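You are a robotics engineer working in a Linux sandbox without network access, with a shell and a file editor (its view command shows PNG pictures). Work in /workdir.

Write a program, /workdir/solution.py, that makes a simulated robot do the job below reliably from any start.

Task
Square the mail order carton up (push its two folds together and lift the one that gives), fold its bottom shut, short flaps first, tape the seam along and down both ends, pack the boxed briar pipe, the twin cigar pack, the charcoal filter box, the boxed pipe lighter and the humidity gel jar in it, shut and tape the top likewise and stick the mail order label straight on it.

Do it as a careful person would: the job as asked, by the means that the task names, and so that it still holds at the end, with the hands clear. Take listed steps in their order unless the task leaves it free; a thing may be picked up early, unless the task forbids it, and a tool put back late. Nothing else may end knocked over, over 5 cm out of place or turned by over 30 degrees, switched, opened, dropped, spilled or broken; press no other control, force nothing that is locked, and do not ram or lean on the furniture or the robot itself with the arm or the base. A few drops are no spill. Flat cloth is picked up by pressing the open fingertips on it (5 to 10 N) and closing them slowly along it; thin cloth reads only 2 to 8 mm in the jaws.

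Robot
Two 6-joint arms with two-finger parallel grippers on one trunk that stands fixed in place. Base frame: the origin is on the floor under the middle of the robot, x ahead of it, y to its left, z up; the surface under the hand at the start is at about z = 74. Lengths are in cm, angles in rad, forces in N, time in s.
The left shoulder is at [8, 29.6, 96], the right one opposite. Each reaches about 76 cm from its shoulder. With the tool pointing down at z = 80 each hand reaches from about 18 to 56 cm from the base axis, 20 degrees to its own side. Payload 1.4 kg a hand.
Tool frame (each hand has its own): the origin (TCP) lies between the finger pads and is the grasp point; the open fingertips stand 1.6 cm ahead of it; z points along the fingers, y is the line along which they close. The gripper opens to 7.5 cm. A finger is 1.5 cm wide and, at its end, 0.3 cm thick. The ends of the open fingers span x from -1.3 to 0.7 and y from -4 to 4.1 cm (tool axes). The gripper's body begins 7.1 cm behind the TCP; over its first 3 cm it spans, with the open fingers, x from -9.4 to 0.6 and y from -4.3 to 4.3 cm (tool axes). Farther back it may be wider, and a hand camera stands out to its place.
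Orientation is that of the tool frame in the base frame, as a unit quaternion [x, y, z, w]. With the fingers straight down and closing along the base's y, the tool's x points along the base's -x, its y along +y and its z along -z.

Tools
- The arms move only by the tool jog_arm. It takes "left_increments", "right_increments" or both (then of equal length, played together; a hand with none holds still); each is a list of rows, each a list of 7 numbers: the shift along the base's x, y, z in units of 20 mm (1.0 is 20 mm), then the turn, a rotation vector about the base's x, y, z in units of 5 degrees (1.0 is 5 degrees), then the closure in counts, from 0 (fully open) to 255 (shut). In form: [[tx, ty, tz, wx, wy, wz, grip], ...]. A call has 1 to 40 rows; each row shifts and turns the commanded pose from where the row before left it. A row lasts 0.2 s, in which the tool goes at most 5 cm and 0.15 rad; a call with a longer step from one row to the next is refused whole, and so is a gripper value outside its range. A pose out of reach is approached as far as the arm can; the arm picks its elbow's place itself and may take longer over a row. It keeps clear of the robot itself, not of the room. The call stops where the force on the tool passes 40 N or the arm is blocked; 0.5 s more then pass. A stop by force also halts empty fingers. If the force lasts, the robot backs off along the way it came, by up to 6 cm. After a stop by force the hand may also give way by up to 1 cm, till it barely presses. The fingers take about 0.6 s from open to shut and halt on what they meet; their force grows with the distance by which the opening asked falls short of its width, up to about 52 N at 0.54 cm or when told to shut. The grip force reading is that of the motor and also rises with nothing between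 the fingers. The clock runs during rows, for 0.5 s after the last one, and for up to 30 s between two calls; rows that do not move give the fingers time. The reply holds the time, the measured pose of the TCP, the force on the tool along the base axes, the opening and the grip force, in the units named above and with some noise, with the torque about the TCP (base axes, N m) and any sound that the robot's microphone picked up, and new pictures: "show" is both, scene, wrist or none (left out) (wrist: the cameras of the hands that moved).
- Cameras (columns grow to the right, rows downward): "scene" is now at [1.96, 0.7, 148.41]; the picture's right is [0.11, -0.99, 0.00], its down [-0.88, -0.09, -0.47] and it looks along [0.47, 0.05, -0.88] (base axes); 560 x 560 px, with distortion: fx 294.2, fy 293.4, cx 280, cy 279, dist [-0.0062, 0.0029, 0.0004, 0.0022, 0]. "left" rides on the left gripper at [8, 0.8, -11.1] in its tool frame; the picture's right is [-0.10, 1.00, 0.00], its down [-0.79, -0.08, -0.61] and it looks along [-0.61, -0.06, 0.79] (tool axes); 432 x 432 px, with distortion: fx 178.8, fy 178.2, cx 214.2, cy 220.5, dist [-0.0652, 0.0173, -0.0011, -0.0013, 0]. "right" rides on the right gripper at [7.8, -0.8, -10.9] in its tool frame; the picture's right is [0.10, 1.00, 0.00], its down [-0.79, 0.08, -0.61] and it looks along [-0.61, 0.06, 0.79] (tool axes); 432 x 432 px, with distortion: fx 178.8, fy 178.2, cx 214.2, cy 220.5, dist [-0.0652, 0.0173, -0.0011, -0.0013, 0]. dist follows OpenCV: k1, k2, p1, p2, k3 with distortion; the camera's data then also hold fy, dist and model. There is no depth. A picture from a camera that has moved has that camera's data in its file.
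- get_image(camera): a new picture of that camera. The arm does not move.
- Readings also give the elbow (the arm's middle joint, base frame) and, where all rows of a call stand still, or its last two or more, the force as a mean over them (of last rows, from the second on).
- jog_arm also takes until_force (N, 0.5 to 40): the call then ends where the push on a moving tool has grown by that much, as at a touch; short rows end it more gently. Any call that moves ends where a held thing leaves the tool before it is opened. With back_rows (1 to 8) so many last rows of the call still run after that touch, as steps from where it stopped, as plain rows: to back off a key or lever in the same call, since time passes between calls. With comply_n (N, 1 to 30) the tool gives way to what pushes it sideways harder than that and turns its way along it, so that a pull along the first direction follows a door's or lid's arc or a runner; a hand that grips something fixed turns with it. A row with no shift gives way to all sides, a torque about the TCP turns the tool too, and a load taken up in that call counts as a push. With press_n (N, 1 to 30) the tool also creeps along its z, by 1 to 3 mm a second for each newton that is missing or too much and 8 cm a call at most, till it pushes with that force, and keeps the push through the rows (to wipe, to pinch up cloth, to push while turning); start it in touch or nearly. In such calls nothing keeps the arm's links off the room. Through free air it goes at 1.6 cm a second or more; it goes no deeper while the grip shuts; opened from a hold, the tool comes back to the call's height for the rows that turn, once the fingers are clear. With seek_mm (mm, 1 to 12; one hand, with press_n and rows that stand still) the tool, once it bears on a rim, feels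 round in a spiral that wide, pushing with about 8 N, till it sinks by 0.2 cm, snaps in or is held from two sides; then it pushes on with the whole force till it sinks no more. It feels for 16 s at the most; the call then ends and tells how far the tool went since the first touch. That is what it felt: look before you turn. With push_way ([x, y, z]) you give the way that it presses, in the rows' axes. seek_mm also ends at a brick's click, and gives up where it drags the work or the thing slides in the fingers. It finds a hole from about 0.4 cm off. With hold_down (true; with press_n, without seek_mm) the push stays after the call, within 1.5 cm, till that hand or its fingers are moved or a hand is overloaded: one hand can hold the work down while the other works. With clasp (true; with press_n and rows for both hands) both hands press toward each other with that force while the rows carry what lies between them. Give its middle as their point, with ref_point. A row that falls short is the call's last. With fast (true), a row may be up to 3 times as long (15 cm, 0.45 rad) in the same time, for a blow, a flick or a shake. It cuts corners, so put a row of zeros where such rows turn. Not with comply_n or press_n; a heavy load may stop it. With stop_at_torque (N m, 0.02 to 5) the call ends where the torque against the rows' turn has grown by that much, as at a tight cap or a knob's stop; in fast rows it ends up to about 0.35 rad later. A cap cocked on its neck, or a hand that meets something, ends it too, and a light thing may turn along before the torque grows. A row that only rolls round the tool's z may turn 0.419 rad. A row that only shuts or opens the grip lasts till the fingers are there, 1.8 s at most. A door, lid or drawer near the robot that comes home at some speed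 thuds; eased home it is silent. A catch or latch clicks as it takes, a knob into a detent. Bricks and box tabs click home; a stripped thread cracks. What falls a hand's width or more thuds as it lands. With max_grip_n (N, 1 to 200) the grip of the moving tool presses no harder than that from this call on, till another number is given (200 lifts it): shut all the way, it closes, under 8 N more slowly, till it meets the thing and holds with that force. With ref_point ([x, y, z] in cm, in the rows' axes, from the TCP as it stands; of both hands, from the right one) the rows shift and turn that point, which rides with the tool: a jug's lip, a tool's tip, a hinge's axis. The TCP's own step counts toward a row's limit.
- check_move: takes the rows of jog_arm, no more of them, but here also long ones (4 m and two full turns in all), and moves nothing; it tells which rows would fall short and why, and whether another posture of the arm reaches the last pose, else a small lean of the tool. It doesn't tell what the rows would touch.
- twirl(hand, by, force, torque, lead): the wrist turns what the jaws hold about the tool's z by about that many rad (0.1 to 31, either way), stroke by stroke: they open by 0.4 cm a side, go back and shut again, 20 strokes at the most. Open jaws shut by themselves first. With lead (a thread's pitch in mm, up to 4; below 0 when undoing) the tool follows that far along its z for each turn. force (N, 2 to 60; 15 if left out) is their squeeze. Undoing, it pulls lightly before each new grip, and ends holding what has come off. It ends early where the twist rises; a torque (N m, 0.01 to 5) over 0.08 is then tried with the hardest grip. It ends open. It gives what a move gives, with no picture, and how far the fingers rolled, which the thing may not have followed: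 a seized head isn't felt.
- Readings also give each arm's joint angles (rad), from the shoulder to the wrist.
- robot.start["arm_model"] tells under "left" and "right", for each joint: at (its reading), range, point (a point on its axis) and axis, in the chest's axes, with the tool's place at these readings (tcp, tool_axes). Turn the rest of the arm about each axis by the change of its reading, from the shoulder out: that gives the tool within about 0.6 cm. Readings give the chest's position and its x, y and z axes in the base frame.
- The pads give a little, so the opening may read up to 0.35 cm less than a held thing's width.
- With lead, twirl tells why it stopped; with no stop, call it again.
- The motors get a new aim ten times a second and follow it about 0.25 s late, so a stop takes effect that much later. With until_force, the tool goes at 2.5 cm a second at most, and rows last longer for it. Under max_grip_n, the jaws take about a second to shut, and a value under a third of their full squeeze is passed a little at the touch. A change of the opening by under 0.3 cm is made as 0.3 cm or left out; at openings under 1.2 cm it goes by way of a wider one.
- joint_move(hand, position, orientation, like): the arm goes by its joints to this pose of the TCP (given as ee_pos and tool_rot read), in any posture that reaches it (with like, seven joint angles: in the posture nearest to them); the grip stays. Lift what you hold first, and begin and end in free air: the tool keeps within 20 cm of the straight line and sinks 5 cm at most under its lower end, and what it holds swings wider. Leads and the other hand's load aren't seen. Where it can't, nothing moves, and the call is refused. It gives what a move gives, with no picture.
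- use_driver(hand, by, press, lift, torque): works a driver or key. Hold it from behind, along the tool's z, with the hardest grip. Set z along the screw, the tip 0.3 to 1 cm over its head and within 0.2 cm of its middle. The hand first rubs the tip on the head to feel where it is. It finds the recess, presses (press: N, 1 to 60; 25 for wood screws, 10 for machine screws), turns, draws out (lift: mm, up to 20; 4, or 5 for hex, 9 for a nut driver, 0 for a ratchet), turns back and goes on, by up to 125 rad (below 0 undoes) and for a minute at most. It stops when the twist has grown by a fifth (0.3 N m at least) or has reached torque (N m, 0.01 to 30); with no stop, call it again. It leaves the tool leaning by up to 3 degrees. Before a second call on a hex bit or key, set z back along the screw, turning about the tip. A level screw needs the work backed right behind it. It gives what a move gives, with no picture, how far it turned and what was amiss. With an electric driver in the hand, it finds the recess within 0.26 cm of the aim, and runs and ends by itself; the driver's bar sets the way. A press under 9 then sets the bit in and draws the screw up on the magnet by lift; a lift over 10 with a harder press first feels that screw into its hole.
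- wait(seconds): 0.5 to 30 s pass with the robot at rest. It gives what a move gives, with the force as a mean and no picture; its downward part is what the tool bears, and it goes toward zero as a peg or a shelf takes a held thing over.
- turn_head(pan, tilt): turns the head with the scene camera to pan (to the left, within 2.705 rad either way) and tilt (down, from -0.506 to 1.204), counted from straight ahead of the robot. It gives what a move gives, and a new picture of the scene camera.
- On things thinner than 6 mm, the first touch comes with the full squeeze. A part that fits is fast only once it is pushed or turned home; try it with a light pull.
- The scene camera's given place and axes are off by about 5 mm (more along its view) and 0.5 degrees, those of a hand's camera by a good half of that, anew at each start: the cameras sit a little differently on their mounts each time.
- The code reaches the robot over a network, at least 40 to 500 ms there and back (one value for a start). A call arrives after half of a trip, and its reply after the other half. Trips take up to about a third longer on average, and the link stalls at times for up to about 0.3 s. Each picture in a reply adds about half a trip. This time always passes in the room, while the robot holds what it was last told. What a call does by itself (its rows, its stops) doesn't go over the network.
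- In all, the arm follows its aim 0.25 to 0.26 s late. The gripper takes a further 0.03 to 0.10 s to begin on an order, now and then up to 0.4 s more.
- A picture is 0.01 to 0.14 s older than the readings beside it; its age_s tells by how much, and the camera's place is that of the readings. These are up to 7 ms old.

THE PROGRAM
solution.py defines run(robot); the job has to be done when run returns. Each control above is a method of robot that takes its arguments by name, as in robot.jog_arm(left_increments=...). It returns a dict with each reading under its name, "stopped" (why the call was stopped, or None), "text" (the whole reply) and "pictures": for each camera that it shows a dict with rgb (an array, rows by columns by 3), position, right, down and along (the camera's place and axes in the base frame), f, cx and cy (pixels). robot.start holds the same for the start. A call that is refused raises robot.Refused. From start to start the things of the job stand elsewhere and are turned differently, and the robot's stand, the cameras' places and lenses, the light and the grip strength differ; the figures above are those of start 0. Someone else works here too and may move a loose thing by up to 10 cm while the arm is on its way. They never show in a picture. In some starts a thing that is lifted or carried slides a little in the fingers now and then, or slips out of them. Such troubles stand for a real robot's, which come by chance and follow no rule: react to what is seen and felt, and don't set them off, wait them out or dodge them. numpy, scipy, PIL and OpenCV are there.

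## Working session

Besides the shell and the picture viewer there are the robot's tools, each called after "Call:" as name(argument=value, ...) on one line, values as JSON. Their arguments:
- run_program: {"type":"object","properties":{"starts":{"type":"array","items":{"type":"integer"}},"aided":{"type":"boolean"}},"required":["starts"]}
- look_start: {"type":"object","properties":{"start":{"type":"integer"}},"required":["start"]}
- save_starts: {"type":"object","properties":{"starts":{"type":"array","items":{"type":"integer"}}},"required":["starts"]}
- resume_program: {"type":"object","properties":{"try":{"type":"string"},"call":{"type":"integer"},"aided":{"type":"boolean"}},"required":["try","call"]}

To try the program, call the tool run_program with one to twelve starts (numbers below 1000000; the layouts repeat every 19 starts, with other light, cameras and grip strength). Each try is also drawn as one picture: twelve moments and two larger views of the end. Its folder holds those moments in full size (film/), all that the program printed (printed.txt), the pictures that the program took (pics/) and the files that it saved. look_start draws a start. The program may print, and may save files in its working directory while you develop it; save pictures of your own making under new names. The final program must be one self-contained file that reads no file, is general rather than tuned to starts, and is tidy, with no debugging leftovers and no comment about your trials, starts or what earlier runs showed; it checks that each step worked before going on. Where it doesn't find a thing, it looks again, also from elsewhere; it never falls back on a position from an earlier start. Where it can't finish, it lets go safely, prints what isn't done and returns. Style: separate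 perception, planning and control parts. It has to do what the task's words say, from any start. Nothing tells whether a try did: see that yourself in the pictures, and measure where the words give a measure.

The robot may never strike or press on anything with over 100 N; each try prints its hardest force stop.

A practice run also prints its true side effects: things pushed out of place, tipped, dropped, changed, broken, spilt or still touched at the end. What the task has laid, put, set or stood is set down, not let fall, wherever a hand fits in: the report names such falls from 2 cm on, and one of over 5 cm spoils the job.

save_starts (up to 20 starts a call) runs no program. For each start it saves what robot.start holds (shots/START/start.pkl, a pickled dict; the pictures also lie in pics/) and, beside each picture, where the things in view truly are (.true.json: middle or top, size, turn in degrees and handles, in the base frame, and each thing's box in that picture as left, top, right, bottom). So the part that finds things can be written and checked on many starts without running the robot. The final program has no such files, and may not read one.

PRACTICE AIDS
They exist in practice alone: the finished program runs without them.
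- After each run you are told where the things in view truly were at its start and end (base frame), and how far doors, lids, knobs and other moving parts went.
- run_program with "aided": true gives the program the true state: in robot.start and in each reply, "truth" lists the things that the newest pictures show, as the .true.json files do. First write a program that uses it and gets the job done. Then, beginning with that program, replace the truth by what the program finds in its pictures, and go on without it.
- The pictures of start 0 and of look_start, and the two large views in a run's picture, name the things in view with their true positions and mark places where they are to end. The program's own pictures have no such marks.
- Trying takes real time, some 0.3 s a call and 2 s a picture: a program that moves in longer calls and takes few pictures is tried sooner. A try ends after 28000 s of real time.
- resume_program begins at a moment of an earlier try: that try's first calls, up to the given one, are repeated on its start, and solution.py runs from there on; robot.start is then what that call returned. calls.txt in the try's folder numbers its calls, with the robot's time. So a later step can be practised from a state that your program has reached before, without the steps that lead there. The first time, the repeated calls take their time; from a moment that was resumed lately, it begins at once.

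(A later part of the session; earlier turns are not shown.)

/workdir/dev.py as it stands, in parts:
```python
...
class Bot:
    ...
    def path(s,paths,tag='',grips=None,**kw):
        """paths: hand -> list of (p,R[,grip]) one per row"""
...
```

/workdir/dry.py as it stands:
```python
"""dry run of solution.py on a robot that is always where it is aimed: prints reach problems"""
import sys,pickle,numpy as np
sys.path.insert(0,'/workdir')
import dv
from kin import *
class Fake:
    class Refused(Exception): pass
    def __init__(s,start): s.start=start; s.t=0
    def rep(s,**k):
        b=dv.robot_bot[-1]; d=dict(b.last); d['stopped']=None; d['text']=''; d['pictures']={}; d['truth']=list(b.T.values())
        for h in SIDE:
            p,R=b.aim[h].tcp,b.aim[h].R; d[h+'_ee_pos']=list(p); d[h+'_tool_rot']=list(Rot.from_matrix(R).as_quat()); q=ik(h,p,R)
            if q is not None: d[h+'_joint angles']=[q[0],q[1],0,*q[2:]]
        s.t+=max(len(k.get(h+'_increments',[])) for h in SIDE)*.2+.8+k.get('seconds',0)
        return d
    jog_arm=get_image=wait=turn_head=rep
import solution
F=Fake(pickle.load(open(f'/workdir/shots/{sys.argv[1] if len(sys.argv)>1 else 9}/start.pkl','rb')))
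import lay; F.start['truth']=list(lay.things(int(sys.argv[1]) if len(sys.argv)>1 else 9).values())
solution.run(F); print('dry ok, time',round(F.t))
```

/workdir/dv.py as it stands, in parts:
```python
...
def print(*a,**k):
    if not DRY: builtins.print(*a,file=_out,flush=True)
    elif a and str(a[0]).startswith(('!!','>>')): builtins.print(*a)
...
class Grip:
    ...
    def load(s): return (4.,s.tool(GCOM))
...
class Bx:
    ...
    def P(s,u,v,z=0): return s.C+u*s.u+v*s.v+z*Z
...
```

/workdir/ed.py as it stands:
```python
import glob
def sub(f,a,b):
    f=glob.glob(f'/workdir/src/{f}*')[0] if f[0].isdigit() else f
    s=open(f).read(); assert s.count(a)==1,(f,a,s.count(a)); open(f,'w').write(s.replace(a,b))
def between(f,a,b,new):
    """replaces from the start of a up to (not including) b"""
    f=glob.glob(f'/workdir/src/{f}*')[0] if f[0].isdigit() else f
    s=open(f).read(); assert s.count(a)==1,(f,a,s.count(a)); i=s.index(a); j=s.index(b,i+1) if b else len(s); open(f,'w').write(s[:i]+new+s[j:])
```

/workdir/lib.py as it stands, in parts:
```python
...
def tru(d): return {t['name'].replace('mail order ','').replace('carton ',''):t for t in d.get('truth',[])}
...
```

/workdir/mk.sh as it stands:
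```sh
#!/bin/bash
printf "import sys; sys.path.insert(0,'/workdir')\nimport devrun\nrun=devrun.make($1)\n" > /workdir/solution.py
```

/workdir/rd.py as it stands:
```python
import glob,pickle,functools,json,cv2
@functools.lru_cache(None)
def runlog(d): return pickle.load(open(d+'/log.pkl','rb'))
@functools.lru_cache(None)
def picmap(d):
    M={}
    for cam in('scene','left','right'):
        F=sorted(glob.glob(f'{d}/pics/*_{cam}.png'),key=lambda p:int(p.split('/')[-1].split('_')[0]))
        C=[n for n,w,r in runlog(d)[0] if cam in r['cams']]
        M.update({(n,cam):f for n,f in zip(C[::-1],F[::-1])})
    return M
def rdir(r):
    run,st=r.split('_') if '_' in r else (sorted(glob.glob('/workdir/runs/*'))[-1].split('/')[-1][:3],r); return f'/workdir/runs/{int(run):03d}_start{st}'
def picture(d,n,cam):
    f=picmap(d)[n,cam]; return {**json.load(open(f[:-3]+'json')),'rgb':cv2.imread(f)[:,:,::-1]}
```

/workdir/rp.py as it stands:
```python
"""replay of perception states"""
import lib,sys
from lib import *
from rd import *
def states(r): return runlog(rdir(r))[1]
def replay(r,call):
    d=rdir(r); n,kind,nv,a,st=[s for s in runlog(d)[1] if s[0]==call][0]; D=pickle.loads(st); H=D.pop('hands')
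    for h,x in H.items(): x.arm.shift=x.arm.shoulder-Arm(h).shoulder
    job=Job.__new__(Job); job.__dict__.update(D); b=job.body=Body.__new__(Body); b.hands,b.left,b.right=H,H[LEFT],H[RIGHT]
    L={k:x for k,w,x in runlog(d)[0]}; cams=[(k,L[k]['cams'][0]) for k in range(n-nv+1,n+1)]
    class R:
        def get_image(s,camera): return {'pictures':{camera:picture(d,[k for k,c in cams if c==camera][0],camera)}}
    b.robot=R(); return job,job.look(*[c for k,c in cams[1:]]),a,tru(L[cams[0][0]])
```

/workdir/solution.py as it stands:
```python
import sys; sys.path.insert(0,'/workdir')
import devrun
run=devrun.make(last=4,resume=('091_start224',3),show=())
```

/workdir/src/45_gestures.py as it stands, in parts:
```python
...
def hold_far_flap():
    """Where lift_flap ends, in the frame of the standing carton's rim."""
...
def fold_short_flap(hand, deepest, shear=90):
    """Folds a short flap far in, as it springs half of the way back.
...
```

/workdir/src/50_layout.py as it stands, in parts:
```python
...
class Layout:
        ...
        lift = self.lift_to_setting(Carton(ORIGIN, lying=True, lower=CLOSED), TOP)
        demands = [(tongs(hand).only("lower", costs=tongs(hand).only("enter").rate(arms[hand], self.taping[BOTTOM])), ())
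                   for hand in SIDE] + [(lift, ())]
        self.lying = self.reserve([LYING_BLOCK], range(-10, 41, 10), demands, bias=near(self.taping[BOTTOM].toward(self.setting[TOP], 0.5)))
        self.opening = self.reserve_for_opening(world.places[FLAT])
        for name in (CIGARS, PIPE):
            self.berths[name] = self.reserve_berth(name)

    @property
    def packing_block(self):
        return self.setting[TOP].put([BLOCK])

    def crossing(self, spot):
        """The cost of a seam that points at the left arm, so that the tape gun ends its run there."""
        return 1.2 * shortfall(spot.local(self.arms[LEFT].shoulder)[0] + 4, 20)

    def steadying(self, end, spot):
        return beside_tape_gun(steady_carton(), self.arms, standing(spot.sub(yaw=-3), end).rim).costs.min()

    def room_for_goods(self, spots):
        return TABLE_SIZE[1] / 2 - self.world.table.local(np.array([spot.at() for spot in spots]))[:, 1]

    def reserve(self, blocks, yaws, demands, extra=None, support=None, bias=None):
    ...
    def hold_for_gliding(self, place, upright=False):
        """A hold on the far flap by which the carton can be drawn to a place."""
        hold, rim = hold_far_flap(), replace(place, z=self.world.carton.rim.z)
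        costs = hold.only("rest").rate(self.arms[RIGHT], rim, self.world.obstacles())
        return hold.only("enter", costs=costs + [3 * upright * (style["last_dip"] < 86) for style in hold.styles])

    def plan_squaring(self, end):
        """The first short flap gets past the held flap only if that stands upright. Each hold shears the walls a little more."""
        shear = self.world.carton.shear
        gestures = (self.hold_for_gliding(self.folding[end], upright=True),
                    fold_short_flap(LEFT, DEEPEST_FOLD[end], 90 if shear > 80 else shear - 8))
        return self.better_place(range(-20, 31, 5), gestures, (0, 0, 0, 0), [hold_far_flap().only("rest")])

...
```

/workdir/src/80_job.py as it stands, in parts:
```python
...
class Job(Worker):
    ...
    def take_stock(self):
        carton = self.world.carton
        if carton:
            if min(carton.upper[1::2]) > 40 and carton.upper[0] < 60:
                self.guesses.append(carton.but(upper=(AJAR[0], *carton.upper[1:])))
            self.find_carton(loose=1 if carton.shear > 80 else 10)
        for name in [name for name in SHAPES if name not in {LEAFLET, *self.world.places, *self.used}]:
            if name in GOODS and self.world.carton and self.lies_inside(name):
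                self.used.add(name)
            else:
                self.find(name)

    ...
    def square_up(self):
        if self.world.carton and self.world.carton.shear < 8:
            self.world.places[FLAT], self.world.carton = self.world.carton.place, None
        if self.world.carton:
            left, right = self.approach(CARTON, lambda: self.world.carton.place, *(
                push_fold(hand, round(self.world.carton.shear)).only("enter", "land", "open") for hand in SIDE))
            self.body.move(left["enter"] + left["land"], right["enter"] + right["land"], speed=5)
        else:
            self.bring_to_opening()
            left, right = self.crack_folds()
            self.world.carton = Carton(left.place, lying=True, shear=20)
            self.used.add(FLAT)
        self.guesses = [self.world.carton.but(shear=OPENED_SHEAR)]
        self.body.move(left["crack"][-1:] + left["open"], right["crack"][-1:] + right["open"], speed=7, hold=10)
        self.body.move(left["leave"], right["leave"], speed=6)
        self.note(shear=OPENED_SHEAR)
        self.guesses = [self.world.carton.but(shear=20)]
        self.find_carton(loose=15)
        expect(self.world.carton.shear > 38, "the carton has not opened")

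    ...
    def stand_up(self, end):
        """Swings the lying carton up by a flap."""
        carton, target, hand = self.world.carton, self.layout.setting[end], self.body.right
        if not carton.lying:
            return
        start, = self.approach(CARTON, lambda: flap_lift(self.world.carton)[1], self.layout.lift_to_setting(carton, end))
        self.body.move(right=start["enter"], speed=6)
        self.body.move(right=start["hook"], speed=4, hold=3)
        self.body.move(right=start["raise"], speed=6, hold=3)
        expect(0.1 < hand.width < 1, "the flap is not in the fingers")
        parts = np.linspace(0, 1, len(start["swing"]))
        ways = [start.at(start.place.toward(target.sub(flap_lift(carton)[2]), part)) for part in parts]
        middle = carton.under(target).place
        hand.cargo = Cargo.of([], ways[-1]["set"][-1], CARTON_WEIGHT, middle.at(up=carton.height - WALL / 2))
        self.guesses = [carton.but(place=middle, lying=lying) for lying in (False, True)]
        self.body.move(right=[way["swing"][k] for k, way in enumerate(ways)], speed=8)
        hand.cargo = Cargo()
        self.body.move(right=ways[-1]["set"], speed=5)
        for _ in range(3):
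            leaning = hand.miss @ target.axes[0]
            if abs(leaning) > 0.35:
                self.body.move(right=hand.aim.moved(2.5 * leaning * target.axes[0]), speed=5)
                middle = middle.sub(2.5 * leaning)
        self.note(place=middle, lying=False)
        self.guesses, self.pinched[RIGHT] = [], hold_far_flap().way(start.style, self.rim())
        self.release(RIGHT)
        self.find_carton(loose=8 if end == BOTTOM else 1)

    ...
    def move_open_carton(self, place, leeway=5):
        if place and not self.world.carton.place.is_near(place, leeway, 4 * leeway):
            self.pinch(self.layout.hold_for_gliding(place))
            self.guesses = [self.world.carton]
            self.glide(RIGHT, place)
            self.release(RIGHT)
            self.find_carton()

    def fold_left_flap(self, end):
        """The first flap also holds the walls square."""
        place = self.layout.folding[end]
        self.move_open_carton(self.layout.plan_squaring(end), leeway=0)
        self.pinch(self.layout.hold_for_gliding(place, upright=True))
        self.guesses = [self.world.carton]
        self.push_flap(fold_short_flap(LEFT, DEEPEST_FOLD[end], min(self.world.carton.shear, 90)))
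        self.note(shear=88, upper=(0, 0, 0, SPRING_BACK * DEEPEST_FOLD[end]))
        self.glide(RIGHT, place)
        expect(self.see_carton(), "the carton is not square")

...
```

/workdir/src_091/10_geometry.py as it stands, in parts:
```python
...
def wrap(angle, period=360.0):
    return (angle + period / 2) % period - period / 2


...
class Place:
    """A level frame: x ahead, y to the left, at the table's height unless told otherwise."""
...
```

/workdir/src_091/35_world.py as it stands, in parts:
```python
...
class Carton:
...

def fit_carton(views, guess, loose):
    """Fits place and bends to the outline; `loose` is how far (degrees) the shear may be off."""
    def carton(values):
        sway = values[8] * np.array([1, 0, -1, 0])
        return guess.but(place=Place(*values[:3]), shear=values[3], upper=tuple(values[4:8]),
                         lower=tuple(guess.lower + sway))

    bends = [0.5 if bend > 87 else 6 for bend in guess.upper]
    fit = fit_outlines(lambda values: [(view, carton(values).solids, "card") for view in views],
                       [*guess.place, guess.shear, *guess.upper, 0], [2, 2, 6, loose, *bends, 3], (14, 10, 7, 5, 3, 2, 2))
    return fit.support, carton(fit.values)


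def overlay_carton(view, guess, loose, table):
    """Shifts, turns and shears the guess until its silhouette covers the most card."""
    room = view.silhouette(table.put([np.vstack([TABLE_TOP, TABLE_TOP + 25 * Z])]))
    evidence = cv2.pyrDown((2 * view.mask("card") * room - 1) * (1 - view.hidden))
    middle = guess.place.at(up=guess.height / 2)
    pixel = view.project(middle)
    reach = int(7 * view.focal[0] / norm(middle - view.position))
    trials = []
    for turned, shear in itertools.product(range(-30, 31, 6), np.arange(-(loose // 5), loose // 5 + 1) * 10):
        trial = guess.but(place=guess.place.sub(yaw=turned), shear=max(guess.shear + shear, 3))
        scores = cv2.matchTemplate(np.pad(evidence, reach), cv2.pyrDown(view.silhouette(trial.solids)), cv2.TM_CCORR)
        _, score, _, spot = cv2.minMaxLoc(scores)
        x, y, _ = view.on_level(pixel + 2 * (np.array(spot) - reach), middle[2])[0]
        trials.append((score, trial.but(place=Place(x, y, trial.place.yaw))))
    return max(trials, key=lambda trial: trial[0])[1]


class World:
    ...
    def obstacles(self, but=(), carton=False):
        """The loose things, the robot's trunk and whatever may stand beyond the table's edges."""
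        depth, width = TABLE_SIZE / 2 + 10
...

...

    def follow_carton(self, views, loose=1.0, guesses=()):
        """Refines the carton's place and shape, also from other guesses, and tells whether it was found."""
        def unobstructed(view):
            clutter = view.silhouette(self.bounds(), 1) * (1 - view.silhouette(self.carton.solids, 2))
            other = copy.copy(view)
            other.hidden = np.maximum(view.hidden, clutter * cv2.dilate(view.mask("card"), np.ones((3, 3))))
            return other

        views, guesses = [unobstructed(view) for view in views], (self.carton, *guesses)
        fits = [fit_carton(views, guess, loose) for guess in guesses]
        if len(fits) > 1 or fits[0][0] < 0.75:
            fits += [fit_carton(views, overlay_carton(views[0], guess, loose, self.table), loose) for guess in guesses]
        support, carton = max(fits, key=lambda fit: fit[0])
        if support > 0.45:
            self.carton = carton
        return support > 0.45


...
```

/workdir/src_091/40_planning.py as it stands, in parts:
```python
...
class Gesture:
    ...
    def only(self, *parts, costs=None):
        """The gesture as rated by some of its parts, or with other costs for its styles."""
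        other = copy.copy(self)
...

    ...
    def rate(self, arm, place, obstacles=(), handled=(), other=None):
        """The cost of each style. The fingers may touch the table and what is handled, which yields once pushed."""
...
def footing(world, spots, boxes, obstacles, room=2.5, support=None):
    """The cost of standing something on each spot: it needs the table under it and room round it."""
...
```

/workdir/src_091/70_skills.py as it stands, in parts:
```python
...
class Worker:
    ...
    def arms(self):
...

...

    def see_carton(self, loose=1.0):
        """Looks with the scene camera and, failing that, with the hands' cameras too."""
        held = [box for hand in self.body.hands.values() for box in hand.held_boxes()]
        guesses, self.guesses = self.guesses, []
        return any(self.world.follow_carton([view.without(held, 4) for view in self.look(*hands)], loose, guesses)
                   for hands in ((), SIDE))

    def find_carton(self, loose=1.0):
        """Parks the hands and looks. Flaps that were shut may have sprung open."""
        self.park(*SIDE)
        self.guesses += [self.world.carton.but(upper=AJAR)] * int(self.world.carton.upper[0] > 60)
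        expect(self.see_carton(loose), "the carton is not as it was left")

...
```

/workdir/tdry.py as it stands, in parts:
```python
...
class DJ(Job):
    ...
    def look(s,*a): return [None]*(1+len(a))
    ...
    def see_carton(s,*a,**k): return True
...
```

```bash
cd /workdir && export OMP_NUM_THREADS=1 && grep -n "resume" -A6 devrun.py | sed -n 1,30p | cut -c1-220; sed -n 60,88p src/45_gestures.py; grep -n "^PINCH" src/45_gestures.py; sed -n 1,14p src/50_layout.py; grep "plan\|SEE\|PRINT\|END" runs/093_start224/out.txt | cut -c1-70 | sed -n 15,28p
```

```text
37:def make(last=99,show=(),resume=None,hook=None,once=(),at=None):
38-    def run(robot):
39-        P=Proxy(robot,show); states=[]; take=Body.take
40-        def take2(b,rep,mv):
41-            was={h:(H.aim,H.wanted.copy(),H.readings,H.width) for h,H in b.hands.items()}
42-            try: return take(b,rep,mv)
43-            finally:
--
76:        if resume:
77:            first=resume[1]; n,d,hands=pickle.load(open(glob.glob(f'/workdir/runs/{resume[0]}/ck{first}_*.pkl')[0],'rb')); P.n=n
78-            if at:
79:                D=pickle.loads([s for s in pickle.load(open(f'/workdir/runs/{resume[0]}/log.pkl','rb'))[1] if s[0]==at][0][-1]); hands=D.pop('hands'); d.update(D); P.n=at; d['layout'].world=d['world']
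80-            job=Job.__new__(Job); job.__dict__.update(d); b=job.body=Body.__new__(Body); b.robot,b.hands,b.left,b.right,b.heard=P,hands,hands[LEFT],hands[RIGHT],''
81-        else: job=Job(P)
82-        try:
83-            if hook: hook(job,P)
84-            for k,(name,step) in list(enumerate(job.steps().items()))[first:last+2]:
85-                pickle.dump((P.n,{a:b for a,b in job.__dict__.items() if a!='body'},job.body.hands),open(f'ck{k}_{P.n}.pkl','wb'))
    choices = {"tilt": (45, 38), "along": (0,)} if hand == LEFT else {"tilt": (35, 25, 45), "along": (0, 2, -2.5)}
    gesture = Gesture(hand, build, lean=(0, 15, -15, 30, -30, 42), flip=(0, 180), **choices)
    return gesture.only(costs=gesture.costs + [abs(style["lean"]) / 100 + abs(style["along"]) / 20 for style in gesture.styles])


def pinch_axes(dip, skew):
    return rot_y(dip) @ frame(X, -Y) @ rot_y(skew)


def lift_flap(back, height):
    """Pinches the upper flap of the lying carton and swings it up about the edge that lies `back` from the middle."""
    edge = np.array([back, PINCH_ASIDE, 0])
    from_edge = np.array([PINCH_DEPTH - FLAP - WALL / 2 - back, 0, height])

    def build(dip, skew, last_dip):
        def aim(angle, opening=SHUT, lift=0.0):
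            point = edge + rot_y(angle) @ (from_edge + 0.8 * (angle <= dip) * X) + lift * Z
            return Aim(point, pinch_axes(np.interp(angle, (dip, 90), (dip, last_dip)), skew), opening, ref=ZERO)

        mouth = aim(0, WIDE, 0.02 * dip)
        loose = max(1.3, 0.3 + 2.6 * np.tan(np.radians(dip - 6)))
        on_edge = Aim(edge, aim(90).axes, ref=-(rot_y(90) @ from_edge) @ pinch_axes(PINCH_UPRIGHT, skew))
        return {"enter": [mouth.moved(rot_y(dip) @ (-6, 0, 0)), mouth], "hook": [aim(4, loose)],
                "raise": [aim(dip - 14, loose), aim(dip - 8), aim(dip)],
                "swing": [aim(angle, lift=4.5) for angle in np.linspace(dip, 90, 7)], "set": [on_edge.moved(2 * Z - X), on_edge, aim(90)]}

    return Gesture(RIGHT, build, **PINCH_STYLES).only("enter", "raise")


5:PINCH_DEPTH, PINCH_ASIDE, PINCH_UPRIGHT = 1.3, -3.0, 92
6:PINCH_STYLES = {"dip": (20, 28, 35, 40), "skew": (-35, -45, -25, -55, -63), "last_dip": (PINCH_UPRIGHT, 88, 84)}
# ======================================================================================
# Planning: the layout of the work
# ======================================================================================

BOTTOM, TOP = "bottom", "top"
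CLOSED, AJAR = (90, 90, 90, 90), (37, 86, 44, 86)
OPENED_SHEAR = 48
# The carton slides into its taping place as its long flaps are pressed shut.
PRESSING_OFFSET = {BOTTOM: (2.2, -2.0, 6), TOP: (0.5, -0.8, 2)}
# The empty carton, which stands on its flaps, gives way sideways as the tape gun nears the seam's end.
SEAM_DRIFT = {BOTTOM: -0.7, TOP: -0.2}
DEEPEST_FOLD, SPRING_BACK = {BOTTOM: 140, TOP: 110}, 0.53
ORIGIN = Place(0, 0, 0, 0)
BLOCK = corners((-WIDTH / 2, WIDTH / 2), (-LENGTH / 2, LENGTH / 2), (0, WALL + FLAP))
150   plan fold_left_216 r 0.1 20 -45 92
152   SEE 1 (44.2,-3.2,-7.5) s54 [ 3 -1 -1  3] err (-1.1,0.5,0.1)1.8 >
154   plan push_flap191 l 12.5 8 0
154 PRINT Trouble: the left hand cannot get at the carton.
159   SEE 1 (43.8,-3.3,-7.8) s51 [ 3 -1 -5  1] err (0.2,0.1,0.1)0.5 > 
159   plan move_open_206 r 0.0 20 -35 92
161   SEE 1 (43.8,-3.3,-7.6) s51 [ 3 -1 -6  0] err (0.0,0.1,0.1)0.2 > 
168   SEE 1 (44.0,-3.8,-2.1) s50 [ 2 -1  0  1] err (-0.4,-0.8,0.1)1.0 
168   plan fold_left_216 r 0.1 20 -45 92
170   SEE 1 (44.1,-3.8,-2.1) s50 [ 2 -1  0  1] err (0.0,0.1,0.1)0.2 > 
172   plan push_flap191 l 3.6 8 0
174   SEE 1 (44.0,-3.9,-2.4) s51 [ 2 -1 -2  1] err (0.2,0.2,0.0)0.3 > 
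189   SEE 1 (42.0,-18.5,-1.1) s88 [-5 -6  1 74] err (-0.0,-1.0,-0.5)1.
189   plan hold_near_224 l 0.1 -82
```

```bash
cd /workdir && export OMP_NUM_THREADS=1 && cat > t.py <<'E'
from rp import *
n,d,hands=pickle.load(open('runs/091_start224/ck3_112.pkl','rb')); L=d['layout']
for c in (123,132,141,150,159,168):
    job,views,a,T=replay('093_224',c); w=job.world; w.follow_carton(views,8); L.world=w
    p=L.plan_squaring(BOTTOM); sh=w.carton.shear
    print(c,'rim',np.round([*w.carton.rim],1),round(sh),'plan',p and np.round([*p],1))
    if c==123:
        print('table',w.table)
        g=fold_short_flap(LEFT,140,sh-8); h=L.hold_for_gliding(L.folding[BOTTOM],upright=True); m=hold_far_flap().only('rest'); m=m.only(costs=m.rate(L.arms[RIGHT],w.carton.rim))
        for q in (p,Place(44,-8,0),Place(42,-10,0),Place(42,-14,0),Place(44,-10,5),Place(42,-18,0),w.carton.rim):
            r=replace(q,z=w.carton.rim.z); print(np.round([*q]),[round(x.rate(L.arms[x.hand],r,w.obstacles()).min(),1) for x in (g,h,m)],footing(w,[replace(q,z=74)],[BLOCK],w.obstacles()).round(1))
E
python3 t.py
```

```text
123 rim [44.9 -5.6  4.7] 63 plan [ 42 -10   0]
table Place(x=np.float64(63.74234315671362), y=np.float64(-24.340180576036207), yaw=np.float64(-7.61440574375974), z=74.0)
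[ 42 -10   0] [np.float64(1.2), np.float64(0.4), np.float64(0.1)] [0.1]
[44 -8  0] [np.float64(5.5), np.float64(0.6), np.float64(0.1)] [0.]
[ 42 -10   0] [np.float64(1.2), np.float64(0.4), np.float64(0.1)] [0.1]
[ 42 -14   0] [np.float64(4.2), np.float64(1.1), np.float64(0.1)] [0.]
[ 44 -10   5] [np.float64(0.5), np.float64(5.6), np.float64(0.1)] [0.]
[ 42 -18   0] [np.float64(7.2), np.float64(2.9), np.float64(0.1)] [0.]
[45. -6.  5.] [np.float64(1.3), np.float64(4.1), np.float64(0.1)] [0.]
132 rim [46.4 -9.3 -1.5] 48 plan [42 -8  5]
141 rim [ 44.9  -7.2 -13.4] 55 plan [ 42 -10   0]
150 rim [42.3 -9.1 -3.1] 47 plan [42 -8  5]
159 rim [41.2 -8.3 -7.8] 51 plan [ 42 -10   0]
168 rim [41.9 -9.2 -2. ] 50 plan [ 40 -12   0]
```

```bash
cd /workdir && export OMP_NUM_THREADS=1 && cat > t.py <<'E'
from rp import *
for n,w,x in runlog(rdir('093_224'))[0]:
    T=tru(x)
    if 122<n<172 and 'scene' in x['cams']: print(n,w[:24],T.get('carton',{}).get('yaw'),[(k[:4],T[k]['now']) for k in T if 'wall' in k][:1],end=' | ')
E
python3 t.py
```

```text
123 stand_up172/look37 -85.0 [('left', 63.4)] | 125 move_open_206/look37 -85.0 [('back', 116.6)] | 132 move_open_210/look37 -91.0 [('left', 47.9)] | 134 fold_left_216/look37 -91.0 [('back', 132.1)] | 141 take_stock46/look37 -103.0 [('left', 54.6)] | 143 move_open_206/look37 -103.0 [('back', 125.4)] | 150 move_open_210/look37 -93.0 [('left', 46.9)] | 152 fold_left_216/look37 -93.0 [('back', 133.1)] | 159 take_stock46/look37 -97.0 [('left', 50.7)] | 161 move_open_206/look37 -97.0 [('back', 129.3)] | 168 move_open_210/look37 -92.0 [('left', 50.2)] | 170 fold_left_216/look37 -92.0 [('back', 129.8)] | 
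```

```bash
cd /workdir && export OMP_NUM_THREADS=1 && cat > tloose.py <<'E'
from rp import *
from multiprocessing import Pool
import os
R=[os.path.basename(d).replace('_start','_') for d in sorted(glob.glob('runs/*')) if d[5:8] in sys.argv[1].split(',') and os.path.exists(d+'/log.pkl')]
def one(r):
    o=[]; W={n:w for n,w,x in runlog(rdir(r))[0]}
    for s in states(r):
        if s[1].lower().startswith(('conf','surv')): continue
        job,views,a,T=replay(r,s[0]); w=job.world; c0=w.carton
        if c0.shear>80: continue
        sh=[T[k]['now'] if k[0] in 'lr' else 180-T[k]['now'] for k in T if 'wall' in k]
        if not sh or 'carton' not in T: continue
        e=[]
        for loose in (a[0],15):
            w.carton=c0; ok=w.follow_carton(views,loose,*a[1:]); c=w.carton
            e+=[c.shear-sh[0] if ok else 99,wrap(c.place.yaw-T['carton']['yaw']-90,180)]
        o.append((r,s[0],W[s[0]][:10],a[0],*np.round(e,1)))
    return o
with Pool(2) as P: res=sum(P.map(one,R),[])
E=np.abs([x[4:] for x in res]); print(len(E),E.mean(0).round(2))
for x in res:
    if max(map(abs,x[4:]))>3: print(*x)
E
time python3 tloose.py 086,091,093
```

```text
144 [1.02 0.78 0.32 0.28]
086_34 131 move_open_ 1.0 8.3 -6.1 0.1 -0.3
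086_34 133 fold_left_ 1.0 8.2 -6.3 0.3 -0.4
091_224 132 move_open_ 1.0 9.8 -8.4 -0.1 -0.3
091_224 134 fold_left_ 1.0 9.4 -8.2 0.2 -0.8
091_224 150 move_open_ 1.0 6.9 -5.9 -0.3 -0.3
091_224 152 fold_left_ 1.0 6.6 -5.5 -0.0 -0.5
091_230 134 move_open_ 1.0 -5.1 0.9 0.1 -0.2
091_230 136 fold_left_ 1.0 -3.3 0.9 -0.6 -0.2
093_224 132 move_open_ 1.0 14.9 -11.5 -0.3 -0.4
093_224 134 fold_left_ 1.0 14.8 -12.1 0.1 -0.8
093_224 150 move_open_ 1.0 7.2 -4.5 0.2 -0.1
093_224 152 fold_left_ 1.0 6.9 -4.5 0.2 -0.2
real	1m10.994s
user	2m8.145s
sys	0m1.708s
```

```bash
cd /workdir && export OMP_NUM_THREADS=1 && cat > e.py <<'E'
from ed import *
sub('35','''    @property
    def rim(self):''','''    @property
    def play(self):
        """How far the shear may have changed unseen: the walls stay square only once they are."""
        return 1 if self.shear > 80 else 15

    @property
    def rim(self):''')
sub('35','''def fit_carton(views, guess, loose):
    """Fits place and bends to the outline; `loose` is how far (degrees) the shear may be off."""''','''def fit_carton(views, guess):
    """Fits place, shear and bends to the outline."""''')
sub('35','[2, 2, 6, loose, *bends, 3]','[2, 2, 6, guess.play, *bends, 3]')
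sub('35','def overlay_carton(view, guess, loose, table):','def overlay_carton(view, guess, table):')
sub('35','np.arange(-(loose // 5), loose // 5 + 1) * 10','np.arange(-(guess.play // 5), guess.play // 5 + 1) * 10')
sub('35','def follow_carton(self, views, loose=1.0, guesses=()):','def follow_carton(self, views, guesses=()):')
sub('35','fit_carton(views, guess, loose) for','fit_carton(views, guess) for')
sub('35','overlay_carton(views[0], guess, loose, self.table), loose)','overlay_carton(views[0], guess, self.table))')
sub('70','def see_carton(self, loose=1.0):','def see_carton(self):')
sub('70','self.look(*hands)], loose, guesses)','self.look(*hands)], guesses)')
sub('70','def find_carton(self, loose=1.0):','def find_carton(self):')
sub('70','self.see_carton(loose)','self.see_carton()')
sub('80','self.find_carton(loose=1 if carton.shear > 80 else 10)','self.find_carton()')
sub('80','self.find_carton(loose=15)','self.find_carton()')
sub('80','self.find_carton(loose=8 if end == BOTTOM else 1)','self.find_carton()')
E
python3 e.py; grep -n "loose" src/*.py | cut -c1-120; grep -n "follow_carton\|see_carton" devrun.py dry.py tdry.py | cut -c1-200
cat > tsee.py <<'E'
"""re-runs all carton fits with guesses and prints those that are off"""
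from rp import *
from multiprocessing import Pool
import os
R=[os.path.basename(d).replace('_start','_') for d in sorted(glob.glob('runs/*')) if d[5:8] in sys.argv[1].split(',') and os.path.exists(d+'/log.pkl')]
def one(r):
    o=[]; W={n:w for n,w,x in runlog(rdir(r))[0]}
    for s in states(r):
        if s[1].lower().startswith(('conf','surv')) or not any(g.shear<80 for g in s[3][-1]): continue
        job,views,a,T=replay(r,s[0]); w=job.world
        sh=[T[k]['now'] if k[0] in 'lr' else 180-T[k]['now'] for k in T if 'wall' in k]
        if not sh or 'carton' not in T: continue
        ok=w.follow_carton(views,a[-1]); c=w.carton
        o.append((r,s[0],W[s[0]][:14],np.round(c.upper),c.lying,*np.round([c.shear-sh[0] if ok else 99,wrap(c.place.yaw-T['carton']['yaw']-90,180)],1)))
    return o
with Pool(2) as P: res=sum(P.map(one,R),[])
print(len(res))
for x in res:
    if max(map(abs,x[5:]))>2.5 or x[2].startswith('fold_left') and x[3][3]<40: print(*x)
E
time python3 tsee.py 086,091,093
```

```text
src/30_calibration.py:65:    loose = JOINT_DOUBT + (0.7,) * 3
src/30_calibration.py:67:                          np.zeros(9), loose, (30, 22, 15, 10, 7, 5)) for hand in SIDE]
src/35_world.py:101:        """The loose things, the robot's trunk and whatever may stand beyond the table's edges."""
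src/45_gestures.py:80:        loose = max(1.3, 0.3 + 2.6 * np.tan(np.radians(dip - 6)))
src/45_gestures.py:82:        return {"enter": [mouth.moved(rot_y(dip) @ (-6, 0, 0)), mouth], "hook": [aim(4, loose)],
src/45_gestures.py:83:                "raise": [aim(dip - 14, loose), aim(dip - 8), aim(dip)],
devrun.py:52:        fc=World.follow_carton
devrun.py:56:        World.follow_carton=fc2
tdry.py:35:    def see_carton(s,*a,**k): return True
56
real	0m23.069s
user	0m41.705s
sys	0m0.418s
```

```bash
cd /workdir && export OMP_NUM_THREADS=1 && sed -n 52,56p devrun.py | cut -c1-160; python3 tdry.py '[15,17]' 1.2 2>&1 | tail -4 | cut -c1-300; rm -rf src_094; cp -r src src_094; ./mk.sh "last=14,show=()"
```

```text
        fc=World.follow_carton
        def fc2(w,views,*a,**k):
            states.append((P.n,'carton',len(views),a,state())); e=carton_err(w.carton,P.T); r=fc(w,views,*a,**k); c=w.carton
            P.say('  SEE',int(r),v(c.place),'s%.0f'%c.shear+'L'*c.lying,np.int32(c.upper),'err',e,'>',carton_err(c,P.T)); return r
        World.follow_carton=fc2
15 44s (46,-6,0) (44,-8,5) (42,-20,0) (48,-12,55) (50,-10,10) (46,6,5) (44,-20,5) (50,-8,61) fL cL lL pL move_open206r=1.9 push_flap191l=1.5 tR pack378l=1.5 pack378l=2.4 lL [38, 30, 0]
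17 72s (48,-4,-30) (34,-16,-5) (36,-16,5) (44,-8,58) (38,-6,30) (34,0,-5) (36,-16,5) (48,-4,61) lL gL fL cL pR pL tape332:obs0.2 roll_tape297:obs-1.2 roll_tape297:obs-0.6 slide(42,-8,100) peel_labe400r=1.7 [12, 38, 180]
```

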